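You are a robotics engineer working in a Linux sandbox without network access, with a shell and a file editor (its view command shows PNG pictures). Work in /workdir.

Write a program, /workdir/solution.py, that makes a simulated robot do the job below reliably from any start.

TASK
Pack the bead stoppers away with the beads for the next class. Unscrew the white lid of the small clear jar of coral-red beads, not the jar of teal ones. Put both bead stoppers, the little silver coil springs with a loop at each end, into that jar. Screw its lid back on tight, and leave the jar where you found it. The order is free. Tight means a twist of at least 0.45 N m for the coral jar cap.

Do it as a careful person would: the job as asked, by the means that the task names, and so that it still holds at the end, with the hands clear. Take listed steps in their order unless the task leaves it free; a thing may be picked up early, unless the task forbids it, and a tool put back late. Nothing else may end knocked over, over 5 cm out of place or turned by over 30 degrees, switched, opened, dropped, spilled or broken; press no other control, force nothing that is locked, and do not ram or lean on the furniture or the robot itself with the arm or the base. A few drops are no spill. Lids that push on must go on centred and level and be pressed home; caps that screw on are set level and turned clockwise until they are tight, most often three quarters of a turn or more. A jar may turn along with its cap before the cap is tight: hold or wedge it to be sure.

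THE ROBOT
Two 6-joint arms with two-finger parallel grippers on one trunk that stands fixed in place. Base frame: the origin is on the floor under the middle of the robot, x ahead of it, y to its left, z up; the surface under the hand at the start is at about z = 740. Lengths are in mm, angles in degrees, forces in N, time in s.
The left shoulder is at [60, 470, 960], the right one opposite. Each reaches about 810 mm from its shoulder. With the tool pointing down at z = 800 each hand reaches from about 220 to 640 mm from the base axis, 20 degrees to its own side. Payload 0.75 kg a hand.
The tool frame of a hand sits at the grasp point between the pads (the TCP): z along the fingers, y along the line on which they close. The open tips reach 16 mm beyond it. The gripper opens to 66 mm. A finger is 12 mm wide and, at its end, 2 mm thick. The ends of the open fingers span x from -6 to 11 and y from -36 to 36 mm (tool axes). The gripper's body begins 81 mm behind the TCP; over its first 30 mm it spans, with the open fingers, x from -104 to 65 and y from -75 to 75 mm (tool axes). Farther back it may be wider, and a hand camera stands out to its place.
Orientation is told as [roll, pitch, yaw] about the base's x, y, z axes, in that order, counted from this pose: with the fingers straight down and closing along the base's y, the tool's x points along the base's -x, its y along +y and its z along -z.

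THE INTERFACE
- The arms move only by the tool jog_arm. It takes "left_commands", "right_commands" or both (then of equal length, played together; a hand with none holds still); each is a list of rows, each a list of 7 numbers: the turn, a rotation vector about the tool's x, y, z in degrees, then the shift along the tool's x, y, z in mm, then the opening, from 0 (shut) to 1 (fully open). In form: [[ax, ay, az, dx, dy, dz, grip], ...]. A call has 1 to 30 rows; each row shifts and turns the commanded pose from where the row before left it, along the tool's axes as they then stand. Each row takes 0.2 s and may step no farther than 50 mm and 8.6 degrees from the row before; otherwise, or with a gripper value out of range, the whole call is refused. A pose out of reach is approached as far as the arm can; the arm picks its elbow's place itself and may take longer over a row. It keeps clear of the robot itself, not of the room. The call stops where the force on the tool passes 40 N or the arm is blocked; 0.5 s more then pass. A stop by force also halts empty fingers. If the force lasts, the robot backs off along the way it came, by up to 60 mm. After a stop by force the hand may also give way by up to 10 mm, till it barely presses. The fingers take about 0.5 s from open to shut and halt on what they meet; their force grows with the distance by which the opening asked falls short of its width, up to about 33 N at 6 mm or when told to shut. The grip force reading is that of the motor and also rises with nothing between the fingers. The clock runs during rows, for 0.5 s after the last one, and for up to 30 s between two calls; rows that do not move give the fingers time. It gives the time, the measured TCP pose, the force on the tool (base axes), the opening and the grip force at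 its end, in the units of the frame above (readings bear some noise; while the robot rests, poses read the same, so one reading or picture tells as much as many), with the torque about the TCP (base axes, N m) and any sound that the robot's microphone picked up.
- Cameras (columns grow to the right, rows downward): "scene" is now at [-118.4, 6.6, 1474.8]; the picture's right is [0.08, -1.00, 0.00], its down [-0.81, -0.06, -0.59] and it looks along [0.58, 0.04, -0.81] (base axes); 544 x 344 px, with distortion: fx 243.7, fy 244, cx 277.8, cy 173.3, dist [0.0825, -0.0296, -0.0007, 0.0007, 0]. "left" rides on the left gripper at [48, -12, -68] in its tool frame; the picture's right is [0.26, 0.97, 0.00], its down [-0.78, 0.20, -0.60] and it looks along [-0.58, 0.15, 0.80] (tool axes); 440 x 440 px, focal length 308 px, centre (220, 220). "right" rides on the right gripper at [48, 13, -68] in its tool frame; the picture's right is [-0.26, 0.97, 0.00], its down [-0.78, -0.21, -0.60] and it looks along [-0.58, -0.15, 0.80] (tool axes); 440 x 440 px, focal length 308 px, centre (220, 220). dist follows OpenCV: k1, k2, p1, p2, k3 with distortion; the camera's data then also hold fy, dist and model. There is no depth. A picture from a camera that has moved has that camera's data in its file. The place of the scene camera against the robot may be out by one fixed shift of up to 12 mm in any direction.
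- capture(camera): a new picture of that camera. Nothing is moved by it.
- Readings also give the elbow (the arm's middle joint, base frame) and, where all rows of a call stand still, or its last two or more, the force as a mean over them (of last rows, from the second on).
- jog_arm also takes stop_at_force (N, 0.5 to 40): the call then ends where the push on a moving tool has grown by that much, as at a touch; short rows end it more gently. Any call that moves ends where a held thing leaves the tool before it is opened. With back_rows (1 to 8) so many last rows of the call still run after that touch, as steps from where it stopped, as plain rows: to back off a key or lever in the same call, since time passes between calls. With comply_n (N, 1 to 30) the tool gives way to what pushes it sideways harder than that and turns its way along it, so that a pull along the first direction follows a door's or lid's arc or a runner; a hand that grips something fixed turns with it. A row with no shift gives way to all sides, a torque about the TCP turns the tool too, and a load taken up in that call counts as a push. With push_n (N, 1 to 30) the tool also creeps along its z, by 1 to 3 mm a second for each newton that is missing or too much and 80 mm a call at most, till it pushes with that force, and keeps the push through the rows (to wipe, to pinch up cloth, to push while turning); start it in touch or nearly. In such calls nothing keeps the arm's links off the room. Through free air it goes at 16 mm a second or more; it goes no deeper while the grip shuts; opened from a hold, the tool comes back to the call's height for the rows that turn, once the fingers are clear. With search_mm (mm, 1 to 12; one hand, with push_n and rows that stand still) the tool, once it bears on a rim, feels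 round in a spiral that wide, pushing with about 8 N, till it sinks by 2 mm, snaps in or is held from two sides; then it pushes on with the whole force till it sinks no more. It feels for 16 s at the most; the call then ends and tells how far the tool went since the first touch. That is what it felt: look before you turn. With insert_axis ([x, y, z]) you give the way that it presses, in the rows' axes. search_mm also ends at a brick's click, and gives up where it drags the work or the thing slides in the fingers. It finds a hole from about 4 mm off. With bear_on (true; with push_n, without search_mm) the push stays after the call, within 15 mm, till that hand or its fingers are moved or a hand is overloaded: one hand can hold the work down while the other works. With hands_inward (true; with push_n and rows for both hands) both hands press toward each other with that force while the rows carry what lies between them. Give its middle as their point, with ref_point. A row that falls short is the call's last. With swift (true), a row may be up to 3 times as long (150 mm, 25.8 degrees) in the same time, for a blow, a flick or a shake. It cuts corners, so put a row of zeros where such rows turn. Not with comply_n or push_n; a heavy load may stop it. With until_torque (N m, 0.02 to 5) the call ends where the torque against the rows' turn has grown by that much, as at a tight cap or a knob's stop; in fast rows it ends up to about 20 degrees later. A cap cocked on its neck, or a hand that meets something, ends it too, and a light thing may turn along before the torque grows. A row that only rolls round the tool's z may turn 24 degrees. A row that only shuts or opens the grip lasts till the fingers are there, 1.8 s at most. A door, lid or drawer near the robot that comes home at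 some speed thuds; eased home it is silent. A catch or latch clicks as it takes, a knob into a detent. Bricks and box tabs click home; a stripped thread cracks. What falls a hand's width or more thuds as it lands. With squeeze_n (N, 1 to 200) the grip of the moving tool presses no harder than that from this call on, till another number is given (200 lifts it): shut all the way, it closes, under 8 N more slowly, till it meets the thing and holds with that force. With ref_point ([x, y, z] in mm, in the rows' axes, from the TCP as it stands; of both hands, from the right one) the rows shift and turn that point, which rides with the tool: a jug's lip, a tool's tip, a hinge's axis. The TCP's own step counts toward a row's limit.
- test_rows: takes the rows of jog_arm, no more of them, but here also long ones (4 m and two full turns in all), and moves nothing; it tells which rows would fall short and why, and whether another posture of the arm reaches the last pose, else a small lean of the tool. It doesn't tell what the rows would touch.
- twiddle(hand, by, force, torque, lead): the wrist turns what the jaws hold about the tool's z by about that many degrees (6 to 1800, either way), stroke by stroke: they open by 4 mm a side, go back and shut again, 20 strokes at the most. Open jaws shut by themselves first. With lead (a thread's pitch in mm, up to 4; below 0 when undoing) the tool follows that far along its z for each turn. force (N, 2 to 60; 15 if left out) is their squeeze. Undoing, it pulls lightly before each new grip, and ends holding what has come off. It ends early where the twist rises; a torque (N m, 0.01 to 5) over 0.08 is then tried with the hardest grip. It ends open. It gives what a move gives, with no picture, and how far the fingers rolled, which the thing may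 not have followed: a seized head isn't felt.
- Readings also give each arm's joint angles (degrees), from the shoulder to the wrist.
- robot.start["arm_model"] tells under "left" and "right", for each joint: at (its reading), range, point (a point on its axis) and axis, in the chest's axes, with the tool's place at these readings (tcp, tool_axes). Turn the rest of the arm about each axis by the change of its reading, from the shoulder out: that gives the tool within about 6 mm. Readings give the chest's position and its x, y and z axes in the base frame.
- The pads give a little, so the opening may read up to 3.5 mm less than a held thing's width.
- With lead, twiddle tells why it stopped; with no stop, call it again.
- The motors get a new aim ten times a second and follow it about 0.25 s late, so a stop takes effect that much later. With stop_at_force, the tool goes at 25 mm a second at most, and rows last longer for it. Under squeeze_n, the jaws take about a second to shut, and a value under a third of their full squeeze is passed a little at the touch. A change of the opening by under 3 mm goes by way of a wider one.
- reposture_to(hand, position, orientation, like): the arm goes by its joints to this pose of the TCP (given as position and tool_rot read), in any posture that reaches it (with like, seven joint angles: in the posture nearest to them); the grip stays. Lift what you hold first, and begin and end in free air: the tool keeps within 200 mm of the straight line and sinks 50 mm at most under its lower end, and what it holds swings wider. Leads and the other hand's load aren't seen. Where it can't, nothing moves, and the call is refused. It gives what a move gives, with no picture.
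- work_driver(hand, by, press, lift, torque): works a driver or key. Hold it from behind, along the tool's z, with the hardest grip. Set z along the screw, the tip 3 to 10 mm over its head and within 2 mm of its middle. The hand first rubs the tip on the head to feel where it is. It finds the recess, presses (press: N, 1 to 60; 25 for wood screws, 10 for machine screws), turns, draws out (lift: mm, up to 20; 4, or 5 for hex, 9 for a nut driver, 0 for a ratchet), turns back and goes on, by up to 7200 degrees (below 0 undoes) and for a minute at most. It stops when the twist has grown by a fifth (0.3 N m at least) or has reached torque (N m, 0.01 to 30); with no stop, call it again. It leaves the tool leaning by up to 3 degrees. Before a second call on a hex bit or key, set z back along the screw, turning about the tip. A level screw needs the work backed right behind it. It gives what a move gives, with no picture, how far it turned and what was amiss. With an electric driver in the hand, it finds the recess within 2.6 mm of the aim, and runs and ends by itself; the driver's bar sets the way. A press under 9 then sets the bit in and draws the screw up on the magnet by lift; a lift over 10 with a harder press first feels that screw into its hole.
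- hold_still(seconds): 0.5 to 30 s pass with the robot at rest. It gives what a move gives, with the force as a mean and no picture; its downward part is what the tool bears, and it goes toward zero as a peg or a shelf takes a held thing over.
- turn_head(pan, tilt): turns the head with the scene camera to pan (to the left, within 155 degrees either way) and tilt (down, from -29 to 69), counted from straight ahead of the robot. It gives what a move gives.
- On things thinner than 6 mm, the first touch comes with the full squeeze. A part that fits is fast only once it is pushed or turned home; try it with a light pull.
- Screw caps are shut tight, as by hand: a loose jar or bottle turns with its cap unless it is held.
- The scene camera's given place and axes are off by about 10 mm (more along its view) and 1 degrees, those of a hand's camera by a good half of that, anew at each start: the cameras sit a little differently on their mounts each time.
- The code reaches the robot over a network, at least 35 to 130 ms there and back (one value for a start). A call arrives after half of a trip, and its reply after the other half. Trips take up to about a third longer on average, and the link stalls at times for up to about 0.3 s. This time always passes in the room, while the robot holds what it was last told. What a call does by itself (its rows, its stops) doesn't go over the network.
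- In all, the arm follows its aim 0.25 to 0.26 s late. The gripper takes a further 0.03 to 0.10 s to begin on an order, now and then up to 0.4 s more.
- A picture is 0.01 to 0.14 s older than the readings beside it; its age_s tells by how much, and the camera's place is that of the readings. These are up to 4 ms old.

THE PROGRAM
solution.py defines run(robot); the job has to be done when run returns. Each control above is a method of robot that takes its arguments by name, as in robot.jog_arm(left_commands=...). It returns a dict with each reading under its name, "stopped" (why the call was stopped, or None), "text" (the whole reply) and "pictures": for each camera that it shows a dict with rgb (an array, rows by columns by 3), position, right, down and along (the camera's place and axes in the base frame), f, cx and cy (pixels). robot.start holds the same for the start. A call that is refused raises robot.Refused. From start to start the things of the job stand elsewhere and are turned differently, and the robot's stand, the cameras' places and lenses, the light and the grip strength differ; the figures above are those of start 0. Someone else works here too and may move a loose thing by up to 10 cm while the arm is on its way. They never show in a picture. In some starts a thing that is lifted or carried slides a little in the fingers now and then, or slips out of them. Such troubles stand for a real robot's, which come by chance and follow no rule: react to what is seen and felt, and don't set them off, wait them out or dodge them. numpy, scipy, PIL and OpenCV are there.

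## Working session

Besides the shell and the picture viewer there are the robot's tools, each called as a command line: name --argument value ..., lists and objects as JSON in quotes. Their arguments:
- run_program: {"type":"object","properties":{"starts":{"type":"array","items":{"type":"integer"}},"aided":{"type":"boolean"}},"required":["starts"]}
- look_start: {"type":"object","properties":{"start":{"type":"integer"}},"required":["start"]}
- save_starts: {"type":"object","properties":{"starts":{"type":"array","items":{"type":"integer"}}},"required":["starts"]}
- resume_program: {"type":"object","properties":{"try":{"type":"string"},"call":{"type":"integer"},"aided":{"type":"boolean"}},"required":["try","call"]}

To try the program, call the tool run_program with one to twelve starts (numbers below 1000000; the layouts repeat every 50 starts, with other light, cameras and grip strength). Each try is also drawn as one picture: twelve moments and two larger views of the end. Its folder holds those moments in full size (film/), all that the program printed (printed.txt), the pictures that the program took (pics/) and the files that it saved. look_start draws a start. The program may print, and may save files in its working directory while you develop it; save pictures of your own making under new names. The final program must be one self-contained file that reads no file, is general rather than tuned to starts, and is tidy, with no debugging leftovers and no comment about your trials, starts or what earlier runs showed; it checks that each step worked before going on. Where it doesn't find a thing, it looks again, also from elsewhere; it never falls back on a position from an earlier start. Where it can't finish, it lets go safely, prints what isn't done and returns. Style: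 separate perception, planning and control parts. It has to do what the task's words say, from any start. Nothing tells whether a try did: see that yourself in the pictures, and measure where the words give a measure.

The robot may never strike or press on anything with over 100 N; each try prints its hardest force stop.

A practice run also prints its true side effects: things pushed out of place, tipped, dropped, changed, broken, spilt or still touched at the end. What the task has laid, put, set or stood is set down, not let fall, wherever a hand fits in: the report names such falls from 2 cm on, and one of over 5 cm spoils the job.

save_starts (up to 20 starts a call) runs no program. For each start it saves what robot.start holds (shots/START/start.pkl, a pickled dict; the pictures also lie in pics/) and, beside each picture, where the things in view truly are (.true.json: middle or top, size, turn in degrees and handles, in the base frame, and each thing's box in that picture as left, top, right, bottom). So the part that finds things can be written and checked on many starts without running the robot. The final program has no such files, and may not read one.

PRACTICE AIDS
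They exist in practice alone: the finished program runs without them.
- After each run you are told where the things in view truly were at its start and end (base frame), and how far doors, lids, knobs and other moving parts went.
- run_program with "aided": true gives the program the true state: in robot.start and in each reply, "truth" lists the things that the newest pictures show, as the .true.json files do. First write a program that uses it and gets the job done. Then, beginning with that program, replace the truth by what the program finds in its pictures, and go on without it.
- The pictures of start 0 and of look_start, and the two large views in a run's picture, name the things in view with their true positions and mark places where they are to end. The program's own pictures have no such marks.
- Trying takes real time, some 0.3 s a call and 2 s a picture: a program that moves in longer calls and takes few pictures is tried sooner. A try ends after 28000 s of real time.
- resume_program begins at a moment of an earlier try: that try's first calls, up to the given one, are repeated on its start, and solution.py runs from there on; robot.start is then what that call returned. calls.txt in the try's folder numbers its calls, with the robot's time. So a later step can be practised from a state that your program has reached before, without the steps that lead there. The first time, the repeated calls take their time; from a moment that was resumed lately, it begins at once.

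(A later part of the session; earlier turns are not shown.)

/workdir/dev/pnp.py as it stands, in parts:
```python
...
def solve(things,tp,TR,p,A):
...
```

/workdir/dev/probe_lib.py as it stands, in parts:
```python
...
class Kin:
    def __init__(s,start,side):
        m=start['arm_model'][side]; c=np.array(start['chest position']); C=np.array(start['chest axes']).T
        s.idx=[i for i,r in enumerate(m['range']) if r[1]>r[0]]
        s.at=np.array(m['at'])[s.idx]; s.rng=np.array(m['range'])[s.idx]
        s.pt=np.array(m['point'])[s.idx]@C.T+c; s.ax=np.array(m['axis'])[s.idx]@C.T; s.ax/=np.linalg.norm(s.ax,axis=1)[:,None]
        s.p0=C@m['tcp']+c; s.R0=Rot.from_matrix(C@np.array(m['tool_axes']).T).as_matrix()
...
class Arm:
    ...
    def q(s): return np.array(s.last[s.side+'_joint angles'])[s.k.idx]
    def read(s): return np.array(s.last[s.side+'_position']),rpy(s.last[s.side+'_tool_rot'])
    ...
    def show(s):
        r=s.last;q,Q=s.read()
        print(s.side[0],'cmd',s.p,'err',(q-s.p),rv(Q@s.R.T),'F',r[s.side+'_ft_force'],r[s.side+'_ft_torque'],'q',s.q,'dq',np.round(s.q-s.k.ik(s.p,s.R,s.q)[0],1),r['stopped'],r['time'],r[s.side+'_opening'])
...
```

View /workdir/pics/m.png

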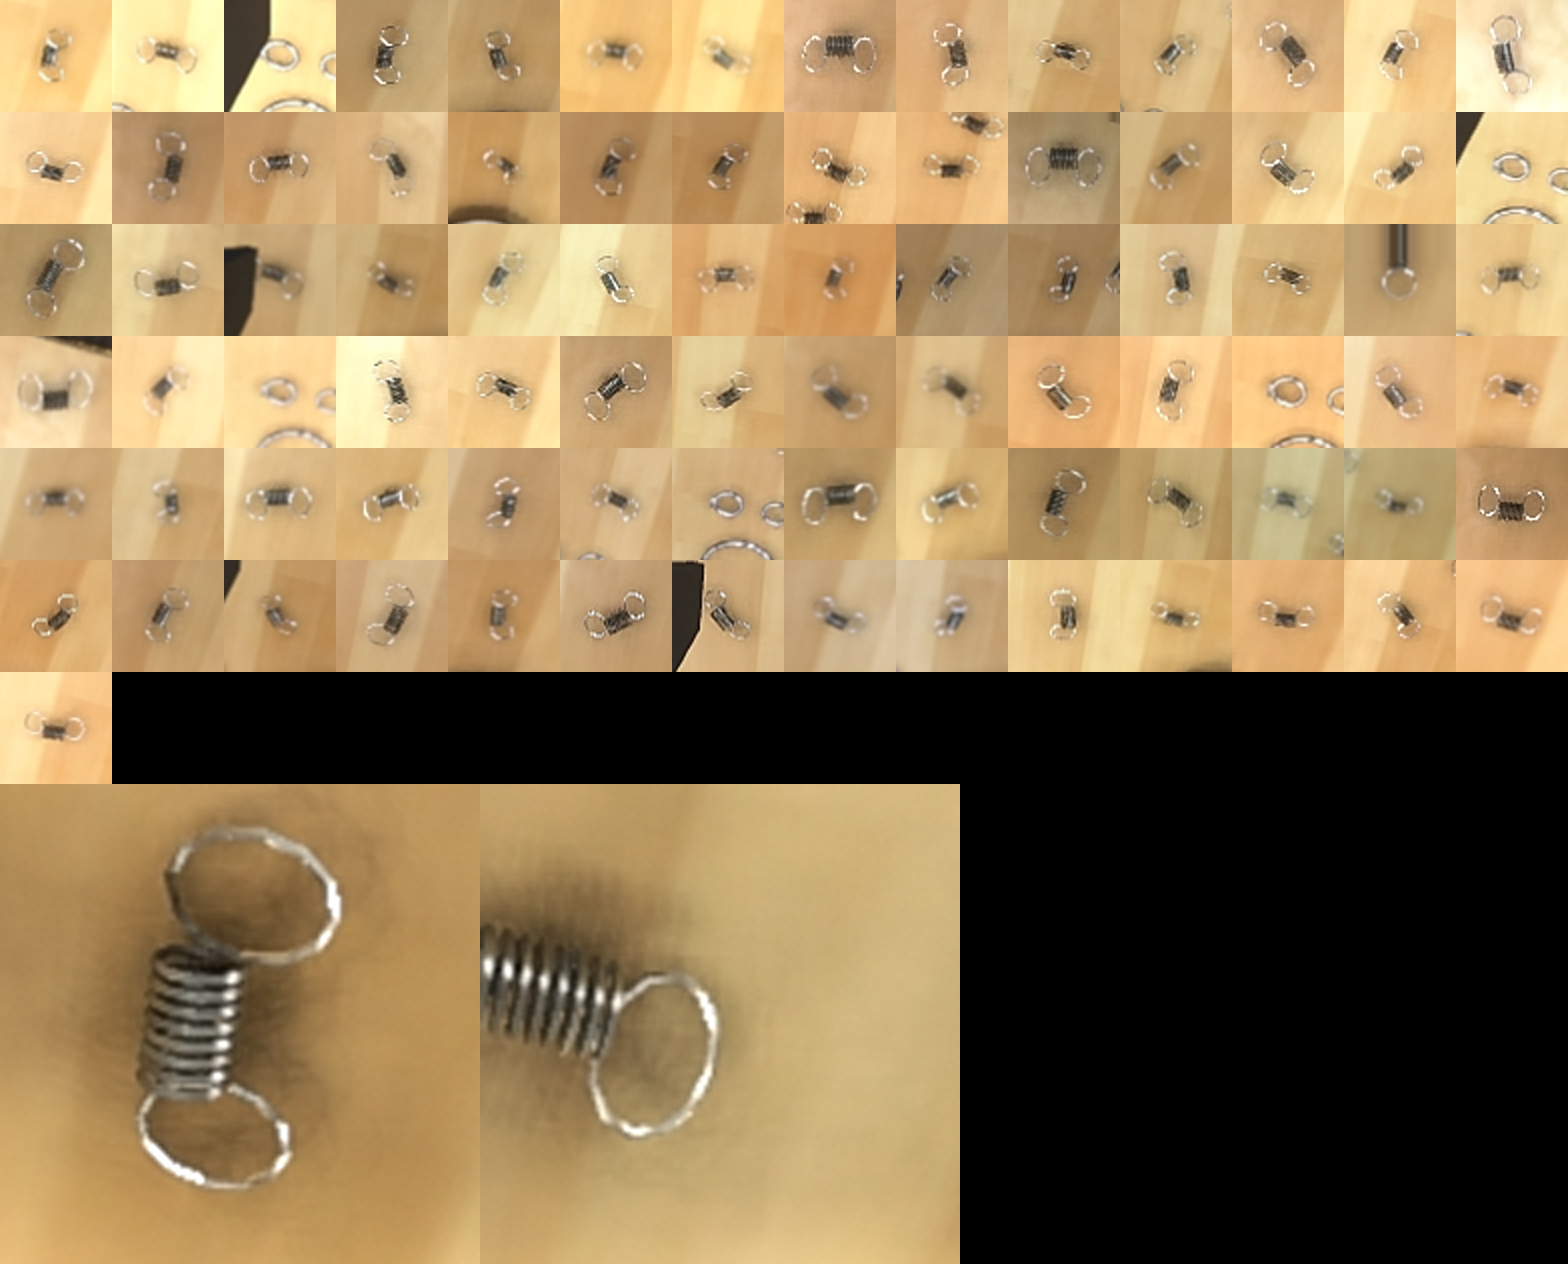

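```bash
mkdir -p /workdir/src; cd /workdir/src; cat > 10_head.py <<'E'
"""Put the two bead stoppers into the jar of coral beads and screw its lid back on.

The left hand holds the jar from the side while the right hand turns the lid from above. The right hand keeps the lid
while the left one fetches the stoppers. Lengths are in mm, angles in degrees.
"""
import itertools

import cv2
import numpy as np
from scipy.ndimage import map_coordinates
from scipy.optimize import least_squares
from scipy.spatial.transform import Rotation

# The things of the job
TABLE_Z = 740.0
LID_RADIUS, LID_HEIGHT = 28.5, 11.0
JAR_RADIUS, JAR_HEIGHT = 28.0, 72.0
LID_OVER_FOOT = 69.5                    # middle of the closed lid above the jar's foot
BEADS_OVER_FOOT = 16.0                  # middle of the beads above the jar's foot
COIL_LENGTH, COIL_RADIUS = 14.0, 4.75

# The gripper, in its tool frame
FULL_OPENING = 66.0
TIP_Z = 16.0
TIP_NEAR_X, TIP_FAR_X, TIP_THICKNESS = 7.5, -2.25, 2.25
NEAR_SLOPE, FAR_SLOPE, OUTER_SLOPE, INNER_SLOPE = 0.214, 0.342, 0.407, 0.091
PAD_X = (TIP_NEAR_X + TIP_FAR_X) / 2

UP = np.array([0.0, 0.0, 1.0])
FINGERS_DOWN = np.diag([-1.0, 1.0, -1.0])


class Failure(Exception):
    """A step of the job could not be done."""


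# ---------------------------------------------------------------------------------------------------------------------
# Geometry
# ---------------------------------------------------------------------------------------------------------------------

def unit(v):
    return v / np.linalg.norm(v, axis=-1, keepdims=True)


def turn(rotation_vector):
    return Rotation.from_rotvec(rotation_vector, degrees=True).as_matrix()


def turn_vector(matrix):
    return Rotation.from_matrix(matrix).as_rotvec(degrees=True)


def attitude(roll, pitch, yaw):
    return Rotation.from_euler("xyz", [roll, pitch, yaw], degrees=True).as_matrix() @ FINGERS_DOWN


def angle_between(a, b):
    return np.degrees(np.arctan2(np.linalg.norm(np.cross(a, b)), np.dot(a, b)))


def turn_onto(a, b):
    """The smallest rotation that takes direction a to direction b."""
    normal = np.cross(a, b)
    return turn(normal / (np.linalg.norm(normal) + 1e-12) * angle_between(a, b))


def bearing(v):
    return np.degrees(np.arctan2(v[1], v[0]))


def wrapped(angle, period=360.0):
    return (angle + period / 2) % period - period / 2


class Pose:
    """A place p and axes R (as columns)."""

    def __init__(self, p, R):
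        self.p, self.R = np.array(p, float), np.array(R, float)

    def __matmul__(self, other):
        return Pose(self.outward(other.p), self.R @ other.R)

    def inverse(self):
        return Pose(-self.R.T @ self.p, self.R.T)

    def outward(self, points):
        return np.asarray(points, float) @ self.R.T + self.p

    def inward(self, points):
        return (np.asarray(points, float) - self.p) @ self.R

    def shifted(self, shift):
        return Pose(self.p + shift, self.R)

    def advanced(self, distance):
        return self.shifted(self.R[:, 2] * distance)

    def rolled(self, angle):
        return Pose(self.p, self.R @ turn(UP * angle))

    @classmethod
    def placing(cls, local_point, target, R):
        """The pose with axes R that has its local_point at target."""
        return cls(target - R @ np.asarray(local_point, float), R)


class Kinematics:
    """Forward and inverse kinematics of one arm, from the robot's own description."""

    TURN_WEIGHT = 3.0                   # mm that count as much as one degree

    def __init__(self, start, side):
        model = start["arm_model"][side]
        chest = Pose(start["chest position"], np.array(start["chest axes"]).T)
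        self.moving = [i for i, (low, high) in enumerate(model["range"]) if high > low]
        self.zero = np.array(model["at"])[self.moving]
        self.limits = np.array(model["range"])[self.moving]
        self.points = chest.outward(np.array(model["point"])[self.moving])
        self.axes = unit(np.array(model["axis"])[self.moving] @ chest.R.T)
        self.tool = chest @ Pose(model["tcp"], turn(turn_vector(np.array(model["tool_axes"]).T)))
        self.shoulder, elbow, wrist = self.points[[1, 2, 4]]
        self.arm_length = np.linalg.norm(elbow - self.shoulder) + np.linalg.norm(wrist - elbow)
        self.hand_length = np.linalg.norm(self.tool.p - wrist)

    def forward(self, joints):
        return self._pose_and_jacobian(joints)[0]

    def _pose_and_jacobian(self, joints):
        link, points, axes = Pose(np.zeros(3), np.eye(3)), [], []
        for point, axis, R in zip(self.points, self.axes, turn(self.axes * (joints - self.zero)[:, None])):
            points.append(link.outward(point))
            axes.append(link.R @ axis)
            link = link @ Pose(point - R @ point, R)
        pose, axes = link @ self.tool, np.array(axes)
        return pose, np.vstack([np.radians(np.cross(axes, pose.p - np.array(points))).T, self.TURN_WEIGHT * axes.T])

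    def inverse(self, target, seed):
        """The joint angles for target that are nearest to seed."""
        joints = np.array(seed, float)
        for _ in range(80):
            pose, jacobian = self._pose_and_jacobian(joints)
            error = np.r_[target.p - pose.p, self.TURN_WEIGHT * turn_vector(target.R @ pose.R.T)]
            step = jacobian.T @ np.linalg.solve(jacobian @ jacobian.T + 0.05 * np.eye(6), error)
            joints += step * min(1.0, 12 / (np.abs(step).max() + 1e-9))
            if np.abs(error).max() < 0.02:
                break
        return joints

    def posture(self, target):
        """The joint angles for target with the elbow up and the forearm unrolled."""
        waist = self.zero[0] + self.axes[0][2] * wrapped(
            bearing(target.p - self.shoulder) - bearing(self.points[4] - self.shoulder))
        seeds = ([waist, 35, 90, 0, wrist, roll] for wrist, roll in itertools.product((60, -50), (0, 110, -110)))
        found = [self.inverse(target, seed) for seed in seeds]
        found = [np.r_[q[:3], wrapped(q[3:])] for q in found]
        return min(found, key=lambda q: abs(q[3]) + 20 * np.linalg.norm(self.forward(q).p - target.p) + 500 * (q[2] < 12))
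E
cat > 20_perception.py <<'E'


# ---------------------------------------------------------------------------------------------------------------------
# Perception
# ---------------------------------------------------------------------------------------------------------------------

def stated_camera(picture):
    return Pose(picture["position"], turn(turn_vector(np.array([picture[k] for k in ("right", "down", "along")]).T)))


class View:
    """A picture with its camera's pose and, for a hand camera, the tool's pose and opening."""

    def __init__(self, picture, camera, tool=None, opening=None):
        self.rgb = np.asarray(picture["rgb"], np.float32)
        self.camera, self.tool, self.opening = camera, tool, opening
        self.focal = np.array([picture["f"], picture.get("fy", picture["f"])])
        self.centre = np.array([picture["cx"], picture["cy"]]) - 0.5
        self.distortion = picture.get("dist")
        self.size = np.array(self.rgb.shape[1::-1])

    def project(self, points):
        local = self.camera.inward(points)
        return self.centre + self.focal * local[..., :2] / np.maximum(local[..., 2:], 1.0)

    def ray(self, pixel):
        plane = (np.asarray(pixel, float) - self.centre) / self.focal
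        if self.distortion is not None:
            plane = cv2.undistortPoints(plane.reshape(1, 1, 2), np.eye(3), np.asarray(self.distortion)).ravel()
        return self.camera.R @ np.r_[plane, 1.0]

    def at_height(self, pixel, z):
        ray = self.ray(pixel)
        return self.camera.p + ray * (z - self.camera.p[2]) / min(ray[2], -1e-6)

    def depth(self, point):
        return self.camera.inward(point)[2]

    def clear_mask(self, margin=4):
        """True at the pixels that are off the picture's border and not covered by the own fingers."""
        hidden = np.ones(self.rgb.shape[:2], np.uint8)
        hidden[1:-1, 1:-1] = 0
        if self.tool is not None:
            for side in (-1, 1):
                corners = self.project(self.tool.outward(finger_corners(self.opening, side)))
                cv2.fillConvexPoly(hidden, cv2.convexHull(np.clip(corners, -9000, 9000).round().astype(np.int32)), 1)
        return cv2.dilate(hidden, np.ones((2 * margin + 1,) * 2, np.uint8)) == 0


def sample(image, pixels):
    """The image's values at (column, row) places, interpolated."""
    if image.ndim == 3:
        return np.stack([sample(image[..., c], pixels) for c in range(image.shape[2])], -1)
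    return map_coordinates(image, [pixels[..., 1], pixels[..., 0]], order=1, mode="constant")


def blurred(image, sigma):
    return cv2.GaussianBlur(image.astype(np.float32), (0, 0), sigma)


def locate_edges(image, pixels, normals, reach):
    """The strongest edge within reach along each normal, and its step across two pixels."""
    offsets = np.arange(-reach - 1, reach + 1.01, 0.25)
    profile = sample(image, pixels[:, None] + offsets[None, :, None] * normals[:, None])
    step = profile[:, 8:] - profile[:, :-8]
    step = np.linalg.norm(step, axis=2) if image.ndim == 3 else step
    offsets = offsets[4:-4]
    peak = (step * (1 - 0.3 * (offsets / reach) ** 2)).argmax(1)
    strength = step[np.arange(len(peak)), peak]
    weight = np.clip(step - 0.7 * strength[:, None], 0, None) * (np.abs(offsets - offsets[peak, None]) < 2)
    return pixels + normals * ((weight @ offsets) / (weight.sum(1) + 1e-9))[:, None], strength


# --- The hand cameras' mounts ----------------------------------------------------------------------------------------

def finger_section(opening, side, back):
    """Corners of a finger's cross-section, that far back from its tip: near outer, near inner, far inner, far outer."""
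    near, far = TIP_NEAR_X + NEAR_SLOPE * back, TIP_FAR_X - FAR_SLOPE * back
    inner, outer = opening / 2 + INNER_SLOPE * back, opening / 2 + TIP_THICKNESS + OUTER_SLOPE * back
    z = TIP_Z - back
    return np.array([[near, side * outer, z], [near, side * inner, z], [far, side * inner, z], [far, side * outer, z]])


def finger_corners(opening, side):
    return np.vstack([finger_section(opening, side, back) for back in (0, 62)])


def finger_outline(opening, count):
    """Points along the three outline edges of each fingertip, and the side of the finger of each edge."""
    along = np.linspace(0.12, 0.88, count)[:, None]
    edges, sides = [], []
    for side in (-1, 1):
        tip, middle, base = (finger_section(opening, side, back) for back in (0, 22, 35))
        for a, b in ((middle[0], tip[0]), (tip[1], tip[2]), (tip[2], base[2])):
            edges.append(a + along * (b - a))
            sides.append(side)
    return np.array(edges), np.array(sides)


def calibrate_mount(picture, stated_mount, opening):
    """The camera's pose in the tool frame, fitted to the outline of the open fingers; None if they don't show."""
    view = View(picture, stated_mount)
    grey = view.rgb.mean(2)
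    edges, sides = finger_outline(opening, 10)

    def mount(x):
        return Pose(stated_mount.p + x[:3], turn(x[3:]) @ stated_mount.R)

    def outline(x):
        view.camera = mount(x)
        pixels = view.project(edges)
        normals = unit(pixels[:, -1] - pixels[:, 0])[:, ::-1] * [-1, 1] * sides[:, None]
        return pixels.reshape(-1, 2), np.repeat(normals, edges.shape[1], 0)

    normals = outline(np.zeros(6))[1][::3]
    darkness = blurred(grey < 0.5 * np.percentile(grey, 75), 2.5)
    shifts = np.array(list(itertools.product(np.arange(-21, 22, 1.5), repeat=3)))
    pixels = view.project(edges.reshape(-1, 3)[::3] - shifts[:, None])
    contrast = sample(darkness, pixels - 4 * normals) - sample(darkness, pixels + 4 * normals)
    x = np.r_[shifts[contrast.mean(1).argmax()], 0, 0, 0]
    for reach in (9, 5, 3, 3):
        pixels, normals = outline(x)
        found, strength = locate_edges(grey, pixels, normals, reach)
        seen = (strength > 20) & np.all((pixels > 4) & (pixels < view.size - 5), 1)

        def misses(x):
            pixels, normals = outline(x)
            return ((pixels - found) * normals).sum(1)

        x = least_squares(lambda x: np.r_[misses(x)[seen] / 0.3, x[:3] / 6, x[3:] / 0.4], x, loss="soft_l1").x
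    return mount(x) if np.mean(seen & (np.abs(misses(x)) < 0.8)) > 0.75 else None


# --- The jar and its lid ---------------------------------------------------------------------------------------------

def coral_mask(view):
    red, green, blue = blurred(view.rgb, 0.8).transpose(2, 0, 1)
    return (red - green - 1.5 * np.abs(green - blue) > 0.13 * red + 5) & (red > 45)


def coral_patches(view, z):
    """Where at height z the coral patches lie that have about the size of a jar's beads; the likeliest first."""
    mask = cv2.morphologyEx(coral_mask(view).astype(np.uint8), cv2.MORPH_CLOSE, np.ones((3, 3), np.uint8))
    _, _, stats, centres = cv2.connectedComponentsWithStats(mask)
    patches = []
    for area, centre in zip(stats[1:, cv2.CC_STAT_AREA], centres[1:]):
        point = view.at_height(centre, z)
        share = area * (view.depth(point) / view.focal[0]) ** 2 / (np.pi * JAR_RADIUS ** 2)
        if area >= 8 and 0.08 < share < 2.0 and view.ray(centre)[2] < -0.2:
            patches.append((abs(np.log(share / 0.7)), point))
    return [point for _, point in sorted(patches, key=lambda patch: patch[0])]


class Lid:
    """The lid's middle and its axis (out of its top), with the share of its outline that the picture confirmed."""

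    def __init__(self, centre, axis=UP, support=0.0):
        self.centre, self.axis, self.support = np.array(centre, float), unit(np.array(axis, float)), support

    def rims(self):
        angles = np.linspace(0, 2 * np.pi, 120, endpoint=False)
        circle = LID_RADIUS * np.c_[np.cos(angles), np.sin(angles), 0 * angles] @ turn_onto(UP, self.axis).T
        return np.vstack([self.centre + circle + side * self.axis * LID_HEIGHT / 2 for side in (-1, 1)])

    def outline(self, view, count=90):
        """Evenly spread pixels along the lid's silhouette, and their outward normals."""
        hull = cv2.convexHull(view.project(self.rims()).astype(np.float32))[:, 0].astype(float)
        hull = np.vstack([hull, hull[:1]])
        length = np.r_[0, np.cumsum(np.linalg.norm(np.diff(hull, axis=0), axis=1))]
        spots = (np.arange(count) + 0.5) * length[-1] / count
        pixels = np.c_[np.interp(spots, length, hull[:, 0]), np.interp(spots, length, hull[:, 1])]
        normals = unit(np.diff(hull, axis=0)[np.searchsorted(length, spots) - 1])[:, ::-1] * [1, -1]
        return pixels, normals * np.sign(((pixels - pixels.mean(0)) * normals).sum(1, keepdims=True))

    def seen_from(self, pose):
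        return Lid(pose.inward(self.centre), pose.R.T @ self.axis, self.support)

    def carried_by(self, pose):
        return Lid(pose.outward(self.centre), pose.R @ self.axis, self.support)


def search_lid(view, guess, spread):
    """The place within spread of the guess where the lid's silhouette meets the most edges around something pale."""
    depth = view.depth(guess.centre)
    radius = int(min(spread * view.focal[0] / depth, 200)) + 2
    smooth = blurred(view.rgb, 1.5)
    across, down = (cv2.Sobel(smooth, cv2.CV_32F, dx, 1 - dx) / 8 for dx in (1, 0))
    clear = view.clear_mask() & (smooth.min(2) > 40)
    directions = np.arange(12) * np.pi / 12
    pad = 2 * radius + 2
    maps = []
    for a in directions:
        normal = np.linalg.norm(np.cos(a) * across + np.sin(a) * down, axis=2)
        tangent = np.linalg.norm(np.cos(a) * down - np.sin(a) * across, axis=2)
        maps.append(np.pad(np.where(clear, np.clip((normal - tangent) / 7, -0.2, 1), 0.25), pad, constant_values=0.2))
    middle = view.project(guess.centre)
    best = (-np.inf, guess.centre)
    step = max(0.01, 1.5 * depth / (LID_RADIUS * view.focal[0]))
    for scale in np.exp(np.arange(-1, 1.001, step * depth / spread) * spread / depth):
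        pixels, normals = Lid(view.camera.p + (guess.centre - view.camera.p) * scale, guess.axis).outline(view, 60)
        bins = np.round(np.arctan2(normals[:, 1], normals[:, 0]) / np.pi * 12).astype(int) % 12
        votes = np.zeros((2 * radius + 1,) * 2, np.float32)
        corners = np.clip(pixels.round(), -radius - 1, view.size + radius).astype(int) + pad - radius
        for (column, row), k in zip(corners, bins):
            votes += maps[k][row:row + 2 * radius + 1, column:column + 2 * radius + 1]
        if votes.max() > best[0]:
            shift = np.array(np.unravel_index(votes.argmax(), votes.shape)[::-1]) - radius
            best = (votes.max(), view.camera.p + view.ray(middle + shift) * depth * scale)
    return Lid(best[1], guess.axis)


def refine_lid(view, guess, tilt_spread):
    """The lid's pose fitted to the edges near the guess's silhouette."""
    clear = view.clear_mask().astype(np.float32)
    sideways = turn_onto(UP, guess.axis)[:, :2]

    def lid(x):
        return Lid(guess.centre + x[:3], turn(sideways @ x[3:]) @ guess.axis)

    x = np.zeros(5)
    for reach in (6, 4, 3, 2):
        pixels, normals = lid(x).outline(view)
        found, strength = locate_edges(view.rgb, pixels, normals, reach)
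        visible = sample(clear, pixels) > 0.9
        seen = visible & (strength > 10)
        if seen.sum() < 20:
            return Lid(guess.centre, guess.axis)

        def misses(x):
            return (view.project(lid(x).rims()) @ normals.T).max(0) - (found * normals).sum(1)

        x = least_squares(lambda x: np.r_[misses(x)[seen] / (0.12 * reach), x[:3] / 30, x[3:] / tilt_spread], x,
                          loss="cauchy").x
    fitted = lid(x)
    fitted.support = np.sum(seen & (np.abs(misses(x)) < 0.9)) / max(visible.sum(), 45)
    return fitted


def is_white(view, lid):
    """Whether what lies within the lid's silhouette is pale and nearly colourless."""
    pixels, _ = lid.outline(view, 30)
    inner = np.vstack([pixels.mean(0) + share * (pixels - pixels.mean(0)) for share in (0.5, 0.85)])
    colours = sample(view.rgb, inner[sample(view.clear_mask().astype(np.float32), inner) > 0.9])
    return len(colours) > 10 and np.percentile(colours.min(1) / (colours.max(1) + 1), 80) > 0.68


def find_lid(view, guess, spread, tilt_spread=5.0):
    """The white lid within spread of the guess, or None."""
    if view.depth(guess.centre) < 40:
        return None
    lid = search_lid(view, guess, spread)
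    if spread > 15:
        lid = search_lid(view, lid, 8)
    lid = refine_lid(view, refine_lid(view, lid, tilt_spread), tilt_spread)
    return lid if lid.support > 0.6 and is_white(view, lid) else None
E
cd /workdir/dev; cat > t_cap.py <<'E'
import sys,pickle,json,time,glob
exec(open('../src/10_head.py').read()+open('../src/20_perception.py').read())
np.set_printoptions(suppress=True,linewidth=200,precision=1)
def draw(view,lid):
    im=view.rgb.astype(np.uint8).copy()
    im[~view.clear_mask(1)]//=2
    if lid:
        for u in lid.outline(view)[0]: cv2.circle(im,tuple(np.round(u).astype(int)),0,(0,160,0),1)
    return im
def handview(st,side,pic,m,op=66):
    sm=Pose(st[side+'_position'],attitude(*st[side+'_tool_rot'])).inverse()@stated_camera(st['pictures'][side])
    if m is None: m=calibrate_mount(st['pictures'][side],sm,66)
    tool=stated_camera(pic)@sm.inverse()
    return View(pic,tool@m,tool,op),m
if __name__=='__main__':
  ims=[]
  for s in range(40):
    st=pickle.load(open(f'../shots/{s}/start.pkl','rb'))
    J=np.array([t for t in json.load(open(f'../shots/{s}/pics/000_scene.true.json'))['things'] if t['name']=='coral jar cap'][0]['centre'])
    v=View(st['pictures']['scene'],stated_camera(st['pictures']['scene']))
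    c=coral_patches(v,815)
    t=time.time()
    vr,m=handview(st,'right',st['pictures']['right'],None); vl,ml=handview(st,'left',st['pictures']['left'],None)
    t1=time.time()
    lid=find_lid(vr,Lid(J),50)
    print(s,len(c),(c[0]-J)[:2] if c else None,'|',None if not lid else (lid.centre-J,lid.axis*57.3,round(lid.support,2)),vr.project(J).round(),round(t1-t,1),round(time.time()-t1,1))
    ims.append(draw(vr,lid)[:240])
  cv2.imwrite('../pics/m.png',np.vstack([np.hstack(ims[i:i+4]) for i in range(0,16,4)])[...,::-1])
E
python3 t_cap.py | sed 's/array//g; s/np.float64//g'
```

```text
0 1 [-29.9  16.8] | (([-1.5, -5.4, -4.3]), ([-0.1,  1.1, 57.3]), (0.92)) [222. 158.] 0.2 0.4
1 1 [-9.2 29.8] | None [350. -42.] 0.2 0.3
2 2 [ 2125.1 -1105.5] | (([-14.4,  -7. ,  -3.7]), ([ 1.8, -1.4, 57.3]), (0.97)) [244. 204.] 0.1 0.3
3 2 [-13.2   2.7] | (([ 15.7, -23.6,  -1.7]), ([-4. ,  5.3, 56.9]), (0.99)) [215.  85.] 0.1 0.4
4 1 [-35.8   0.1] | (([-6.9, -2.4, -6.1]), ([-1.2, -1.1, 57.3]), (0.9)) [316. 166.] 0.1 0.4
5 2 [20.6 -2. ] | (([ 2.3,  5.5, -1.6]), ([-1.8,  0.2, 57.3]), (1.0)) [226. 154.] 0.1 0.3
6 1 [13.8 11.7] | (([8.7, 4.5, 1.1]), ([-3.4, -0.6, 57.2]), (0.92)) [262. 157.] 0.1 0.3
7 3 [ 638. 1995.] | (([12.3, -1. , -3.2]), ([-5.9,  0.4, 57. ]), (0.9)) [300.  86.] 0.1 0.4
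8 2 [ 1.1 16.9] | (([-3.5,  4.5, -4.2]), ([-1.2, -0.9, 57.3]), (0.93)) [295. 164.] 0.1 0.5
9 1 [-21.    0.6] | (([-3.2, -5.1, -1.8]), ([-0.3, -0.1, 57.3]), (0.94)) [229. 204.] 0.1 0.4
10 2 [ 4.2 17.2] | (([ 14.2, -18.7,  -0.2]), ([-4.4,  2.4, 57.1]), (0.92)) [292. 153.] 0.1 0.3
11 1 [-18.9  -2.3] | (([1.6, 7. , 0.7]), ([-1.4, -2. , 57.2]), (0.92)) [354.  44.] 0.1 0.3
12 2 [ 2141.5 -1106.8] | (([-2.5, 12.3,  0.8]), ([-1.5, -2.2, 57.2]), (0.91)) [248. 159.] 0.1 0.4
13 2 [-16.9  11.3] | (([ 5.4, -8.1, -2.9]), ([-3.8,  1.5, 57.2]), (0.92)) [293.  84.] 0.1 0.3
14 2 [-12.9  -2. ] | (([ 1.8,  2.6, -5.3]), ([-1.8,  1.2, 57.3]), (0.89)) [243. 187.] 0.1 0.5
15 4 [ 2162.7 -1088.8] | (([12.5,  5.4,  3.2]), ([-4.2, -0.3, 57.1]), (0.93)) [271. 184.] 0.1 0.4
16 1 [-8.1  7.2] | (([ 3.9, -3.5, -3.7]), ([-2.9,  2.1, 57.2]), (0.94)) [299. 156.] 0.2 0.3
17 2 [-11.7  22.7] | (([-8.6, -6.1, -6.3]), ([ 0.6,  0.2, 57.3]), (0.96)) [237. 161.] 0.2 0.3
18 1 [-18.   13.4] | (([-17.3,   9.1,  -9.9]), ([ 1.7, -2.1, 57.2]), (0.93)) [274. 224.] 0.1 0.4
19 2 [ 1870.9 -1190.8] | (([-4.6,  3.4, -2.7]), ([-1.5, -1.6, 57.3]), (0.92)) [291. 110.] 0.1 0.4
20 1 [3.2 4.9] | (([  0.3, -10.2,  -4.3]), ([-1.5,  1.4, 57.3]), (0.92)) [311. 125.] 0.1 0.3
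21 2 [-10.   5.] | (([-4.3,  1.9, -6.3]), ([-1.4, -0.5, 57.3]), (0.96)) [235. 206.] 0.1 0.4
22 2 [-6.9  4.8] | (([-7.5, -8.6, -6.4]), ([-0.8,  0.5, 57.3]), (0.9)) [269. 143.] 0.1 0.3
23 2 [-11.9  37.8] | (([ 4.2, 14.7,  4.6]), ([-1.4, -5. , 57.1]), (0.92)) [350.  96.] 0.1 0.4
24 1 [294.2 701. ] | (([19.5, -9.1, -3.3]), ([-6. ,  0.2, 57. ]), (0.94)) [313.  68.] 0.1 0.4
25 2 [-16.   17.9] | (([-2.6, 22.6,  2.9]), ([-3.6, -4.3, 57. ]), (0.91)) [290. 107.] 0.2 0.4
26 3 [ 1829.8 -1116.9] | (([-5.7,  7.2, -1.5]), ([-0. , -2.3, 57.3]), (0.94)) [241. 204.] 0.2 0.3
27 2 [ 2392.5 -1228.4] | (([ 5.7, 13.2, -4.6]), ([ 2.5,  5.3, 57. ]), (0.95)) [363.  32.] 0.2 0.3
28 2 [-4.8 -3. ] | (([ 5. , -5.2, -3.8]), ([-2.3,  2. , 57.2]), (0.94)) [297. 147.] 0.1 0.4
29 4 [ 827.6 3042.2] | (([-0.8,  1. , -3.1]), ([-1.2, -0.1, 57.3]), (0.97)) [251. 156.] 0.2 0.4
30 1 [ 2256.6 -1092.7] | (([ 15.9, -15.7,   2.3]), ([-5. ,  3.1, 57. ]), (0.99)) [221. 152.] 0.2 0.3
31 3 [ 2098.5 -1111.9] | (([11.3, -9.7, -0.6]), ([-3.8,  2.5, 57.1]), (0.94)) [272. 198.] 0.2 0.4
32 2 [ 2165.1 -1101.1] | (([-4.1, -4.6, -6.9]), ([-0.7, -0.1, 57.3]), (0.9)) [232. 198.] 0.2 0.5
33 1 [  3.5 -13.5] | (([17.8, -3.9,  3.3]), ([-6.5,  1.3, 56.9]), (0.93)) [272. 166.] 0.2 0.4
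34 2 [  3.3 -10.6] | (([-7. , 22.4,  1. ]), ([-2.7, -4.2, 57.1]), (0.93)) [290. 103.] 0.1 0.4
35 1 [19.9  6.6] | (([ 4.7, -7. , -5.7]), ([-2.7,  0.5, 57.2]), (0.89)) [309. 119.] 0.2 0.4
36 2 [-0.8 17. ] | (([-13.7,  -2.2,  -7.3]), ([ 1.5, -1.8, 57.3]), (0.89)) [321. 138.] 0.2 0.4
37 1 [ 2237.3 -1140.8] | (([-7.9, 10.7,  0.7]), ([ 0.5, -4.1, 57.2]), (0.93)) [325. 161.] 0.2 0.4
38 4 [ 2409.7 -1182. ] | (([ 9.9, 10.3,  2.6]), ([-5.1,  0.2, 57.1]), (0.96)) [292. 177.] 0.1 0.4
39 4 [2121.5 -974.3] | None [407. -83.] 0.2 0.3
```

```bash
cd /workdir/dev; cat > t_cap2.py <<'E'
from t_cap import *
import t_cap
ims=[]
for run,s,J in (('005_start0',0,[350,-150,869.5]),('005_start8',8,[450,-200,869.5])):
    st=pickle.load(open(f'../shots/{s}/start.pkl','rb')); M={}
    for r,_,_ in pickle.load(open(f'../runs/{run}/log.pkl','rb')):
        (side,pic),=r['pictures'].items()
        if side=='scene': continue
        v,M[side]=handview(st,side,pic,M.get(side))
        lid=find_lid(v,Lid(J),25)
        print(s,side,v.tool.p,None if not lid else (lid.centre-J,lid.axis*57.3,round(lid.support,2)))
        if lid:
            u=v.project(lid.centre); im=cv2.resize(cv2.getRectSubPix(v.rgb.astype(np.uint8),(150,150),tuple(u)),(450,450),interpolation=cv2.INTER_CUBIC)
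            for p in lid.outline(v,60)[0]: cv2.circle(im,tuple(np.round((p-u)*3+224.5).astype(int)),1,(0,160,0),-1)
            ims.append(im)
ims=[ims[i] for i in (1,2,4,6,10,13)]
cv2.imwrite('../pics/m.png',np.vstack([np.hstack(ims[i:i+3]) for i in range(0,6,3)])[...,::-1])
E
python3 t_cap2.py | sed 's/array//g; s/np.float64//g'
```

```text
0 right [ 340.7 -179.9 1040.3] (([-3.7, -4.8, -3.2]), ([ 1. , -0.7, 57.3]), (0.97))
0 left [286.7 -14.9 964.7] (([-5.8, -8.6,  9. ]), ([-0.7,  2.3, 57.3]), (0.93))
0 left [295.2 -34.7 905.5] (([ 6.9,  7.4, 12.8]), ([-1.7,  0.6, 57.3]), (1.0))
0 left [306.7 -58.8 838.9] (([ 4. ,  7.2, 12.1]), ([-2. ,  0.6, 57.3]), (0.99))
0 left [322.4 -90.9 839.9] (([ 3.1,  6.4, 11.4]), ([-1.8,  0.8, 57.3]), (0.96))
0 right [ 340.6 -180.5 1037.8] (([-4. , -4.6, -2.5]), ([ 0.9, -0.2, 57.3]), (1.0))
0 right [ 351.3 -150.   961.5] (([-0.8, -4.7, -2.8]), ([-0.3,  1.9, 57.3]), (0.91))
0 left [322.5 -91.4 839.7] (([ 2.8,  6.6, 11.3]), ([-1.8,  0.9, 57.3]), (0.98))
0 left [322.  -89.8 841.4] (([ 3. ,  6.4, 11.4]), ([-1.9,  0.8, 57.3]), (0.96))
8 right [ 438.5 -232.1 1039.4] (([-2.4,  2.3, -1.9]), ([ 0.2, -1.5, 57.3]), (0.96))
8 left [372.5 -71.6 963.9] (([ 6.2,  3.7, -2. ]), ([ 2.3,  1.8, 57.2]), (0.97))
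8 left [384.2 -89.9 906.2] (([-4. ,  0.3, -0.4]), ([ 4.8,  2. , 57.1]), (0.94))
8 left [ 396.9 -111.6  835.8] (([ 2.4,  2.4, -1.4]), ([ 4.6,  2.2, 57.1]), (1.0))
8 left [ 415.1 -143.2  837.6] (([ 2.7,  1.9, -0.9]), ([ 4.7,  2.2, 57.1]), (0.97))
8 right [ 440.6 -231.7 1039.9] (([-2.3,  2.2, -2. ]), ([ 0.5, -1.1, 57.3]), (0.98))
8 right [ 453.4 -202.2  962.9] (([-0.9, -0. , -2. ]), ([-0.3, -1.4, 57.3]), (0.96))
8 left [ 415.4 -143.5  837.6] (([ 2.5,  2.1, -0.8]), ([ 4.5,  2.3, 57.1]), (0.96))
8 left [ 414.9 -142.7  834.1] (([ 3. ,  2.2, -0.5]), ([ 4.8,  2.3, 57.1]), (0.94))
```

View /workdir/pics/m.png

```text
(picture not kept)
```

```bash
cd /workdir; ls src dev; sed -i 's/^LID_RADIUS, LID_HEIGHT = 28.5, 11.0/LID_RADIUS, LID_HEIGHT, LID_BEVEL = 28.5, 11.0, 0.8/' src/10_head.py
python3 - <<'E'
p='/workdir/src/20_perception.py'
s=open(p).read()
s=s.replace("""        circle = LID_RADIUS * np.c_[np.cos(angles), np.sin(angles), 0 * angles] @ turn_onto(UP, self.axis).T
        return np.vstack([self.centre + circle + side * self.axis * LID_HEIGHT / 2 for side in (-1, 1)])
""","""        circle = np.c_[np.cos(angles), np.sin(angles), 0 * angles] @ turn_onto(UP, self.axis).T
        top = LID_HEIGHT / 2
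        profile = ((LID_RADIUS, -top), (LID_RADIUS, top - LID_BEVEL), (LID_RADIUS - LID_BEVEL, top))
        return np.vstack([self.centre + radius * circle + height * self.axis for radius, height in profile])
""")
open(p,'w').write(s)
E
cd dev; cat > t_cap3.py <<'E'
import t_cap
from t_cap import *
V=[]
for run,s,J in (('005_start0',0,[350,-150,869.5]),('005_start8',8,[450,-200,869.5])):
    st=pickle.load(open(f'../shots/{s}/start.pkl','rb')); M={}
    for r,_,_ in pickle.load(open(f'../runs/{run}/log.pkl','rb')):
        (side,pic),=r['pictures'].items()
        if side=='scene': continue
        v,M[side]=handview(st,side,pic,M.get(side))
        V.append((v,find_lid(v,Lid(J),25)))
def rms(v,l):
    px,n=l.outline(v); f,stg=locate_edges(v.rgb,px,n,2)
    ok=(stg>10)&(sample(v.clear_mask().astype(np.float32),px)>.9)
    return np.minimum(np.abs(((f-px)*n).sum(1))[ok],1).mean()
for H in (10.6,11,11.4,11.8):
    for B in (0.01,0.5,1,1.5):
        t_cap.LID_HEIGHT=H;t_cap.LID_BEVEL=B
        L=[refine_lid(v,l,5) for v,l in V]
        print(H,B,round(np.mean([rms(v,l) for (v,_),l in zip(V,L)]),3),[(L[i].axis[:2]*57.3) for i in (0,6,9,15,3,12)])
E
python3 t_cap3.py | sed 's/array//g'
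```

```text
dev:
cams.pkl
crops.py
fingerfit.py
fingerfit2.py
mont.py
pnp.py
probe_lib.py
t_cap.py
t_cap2.py

src:
10_head.py
20_perception.py
10.6 0.01 0.206 [([ 0.5, -1.3]), ([-0.9,  1.7]), ([ 0.1, -1.9]), ([-1.3, -1.8]), ([-1.7,  0.3]), ([4.9, 1.9])]
10.6 0.5 0.214 [([ 0.4, -1.9]), ([-1.7,  1. ]), ([-0.3, -2.5]), ([-1.1, -1.7]), ([-1.5,  0. ]), ([5.1, 1.7])]
10.6 1 0.232 [([ 0. , -1.7]), ([-2.2,  0.7]), ([-0.6, -2.7]), ([-1.1, -1.8]), ([-1.3, -0.3]), ([5.3, 1.4])]
10.6 1.5 0.254 [([-0.2, -2.2]), ([-3.4, -0.4]), ([-0.9, -3. ]), ([-1.5, -2.1]), ([-1.1, -0.6]), ([5.4, 1.2])]
11 0.01 0.199 [([ 0.9, -0.7]), ([-0.7,  1.8]), ([ 0.1, -1.6]), ([-0.1, -1.2]), ([-2. ,  0.6]), ([4.6, 2.2])]
11 0.5 0.202 [([ 0.6, -1.3]), ([-1.1,  1.5]), ([ 0., -2.]), ([-1.3, -1.8]), ([-1.7,  0.4]), ([4.8, 2. ])]
11 1 0.215 [([ 0.4, -1.9]), ([-1.8,  1. ]), ([-0.3, -2.5]), ([-1.2, -1.9]), ([-1.5,  0.1]), ([5. , 1.8])]
11 1.5 0.237 [([-0.1, -1.7]), ([-3.3, -0.2]), ([-0.8, -2.9]), ([-1.1, -1.8]), ([-1.4, -0.2]), ([5.2, 1.5])]
11.4 0.01 0.204 [([ 1.4, -0.4]), ([-0.2,  1.9]), ([ 0.5, -1.4]), ([-0.3, -1.3]), ([-2.1,  1.1]), ([4.4, 2.5])]
11.4 0.5 0.195 [([ 0.8, -0.8]), ([-0.7,  1.7]), ([ 0.1, -1.7]), ([-1.3, -1.8]), ([-2. ,  0.7]), ([4.5, 2.3])]
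11.4 1 0.204 [([ 0.6, -1.3]), ([-1.2,  1.5]), ([-0. , -2.2]), ([-1.2, -1.7]), ([-1.7,  0.4]), ([4.8, 2.1])]
11.4 1.5 0.221 [([ 0.2, -1.8]), ([-1.8,  0.9]), ([-0.4, -2.6]), ([-1.2, -1.9]), ([-1.5,  0.1]), ([4.9, 1.8])]
11.8 0.01 0.218 [([ 1.6, -0.3]), ([-0.3,  1.9]), ([ 0.4, -1.3]), ([-0.3, -1.2]), ([-2.2,  1.4]), ([4.2, 2.8])]
11.8 0.5 0.201 [([ 1.2, -0.5]), ([-0.3,  1.9]), ([ 0.4, -1.4]), ([-0.3, -1.3]), ([-2.2,  1.1]), ([4.4, 2.7])]
11.8 1 0.196 [([ 0.7, -0.9]), ([-0.8,  1.7]), ([ 0.1, -1.9]), ([-1.2, -1.7]), ([-1.9,  0.8]), ([4.6, 2.4])]
11.8 1.5 0.209 [([ 0.7, -1.7]), ([-1.3,  1.4]), ([-0.1, -2.3]), ([-1.3, -1.9]), ([-1.7,  0.4]), ([4.7, 2.2])]
```

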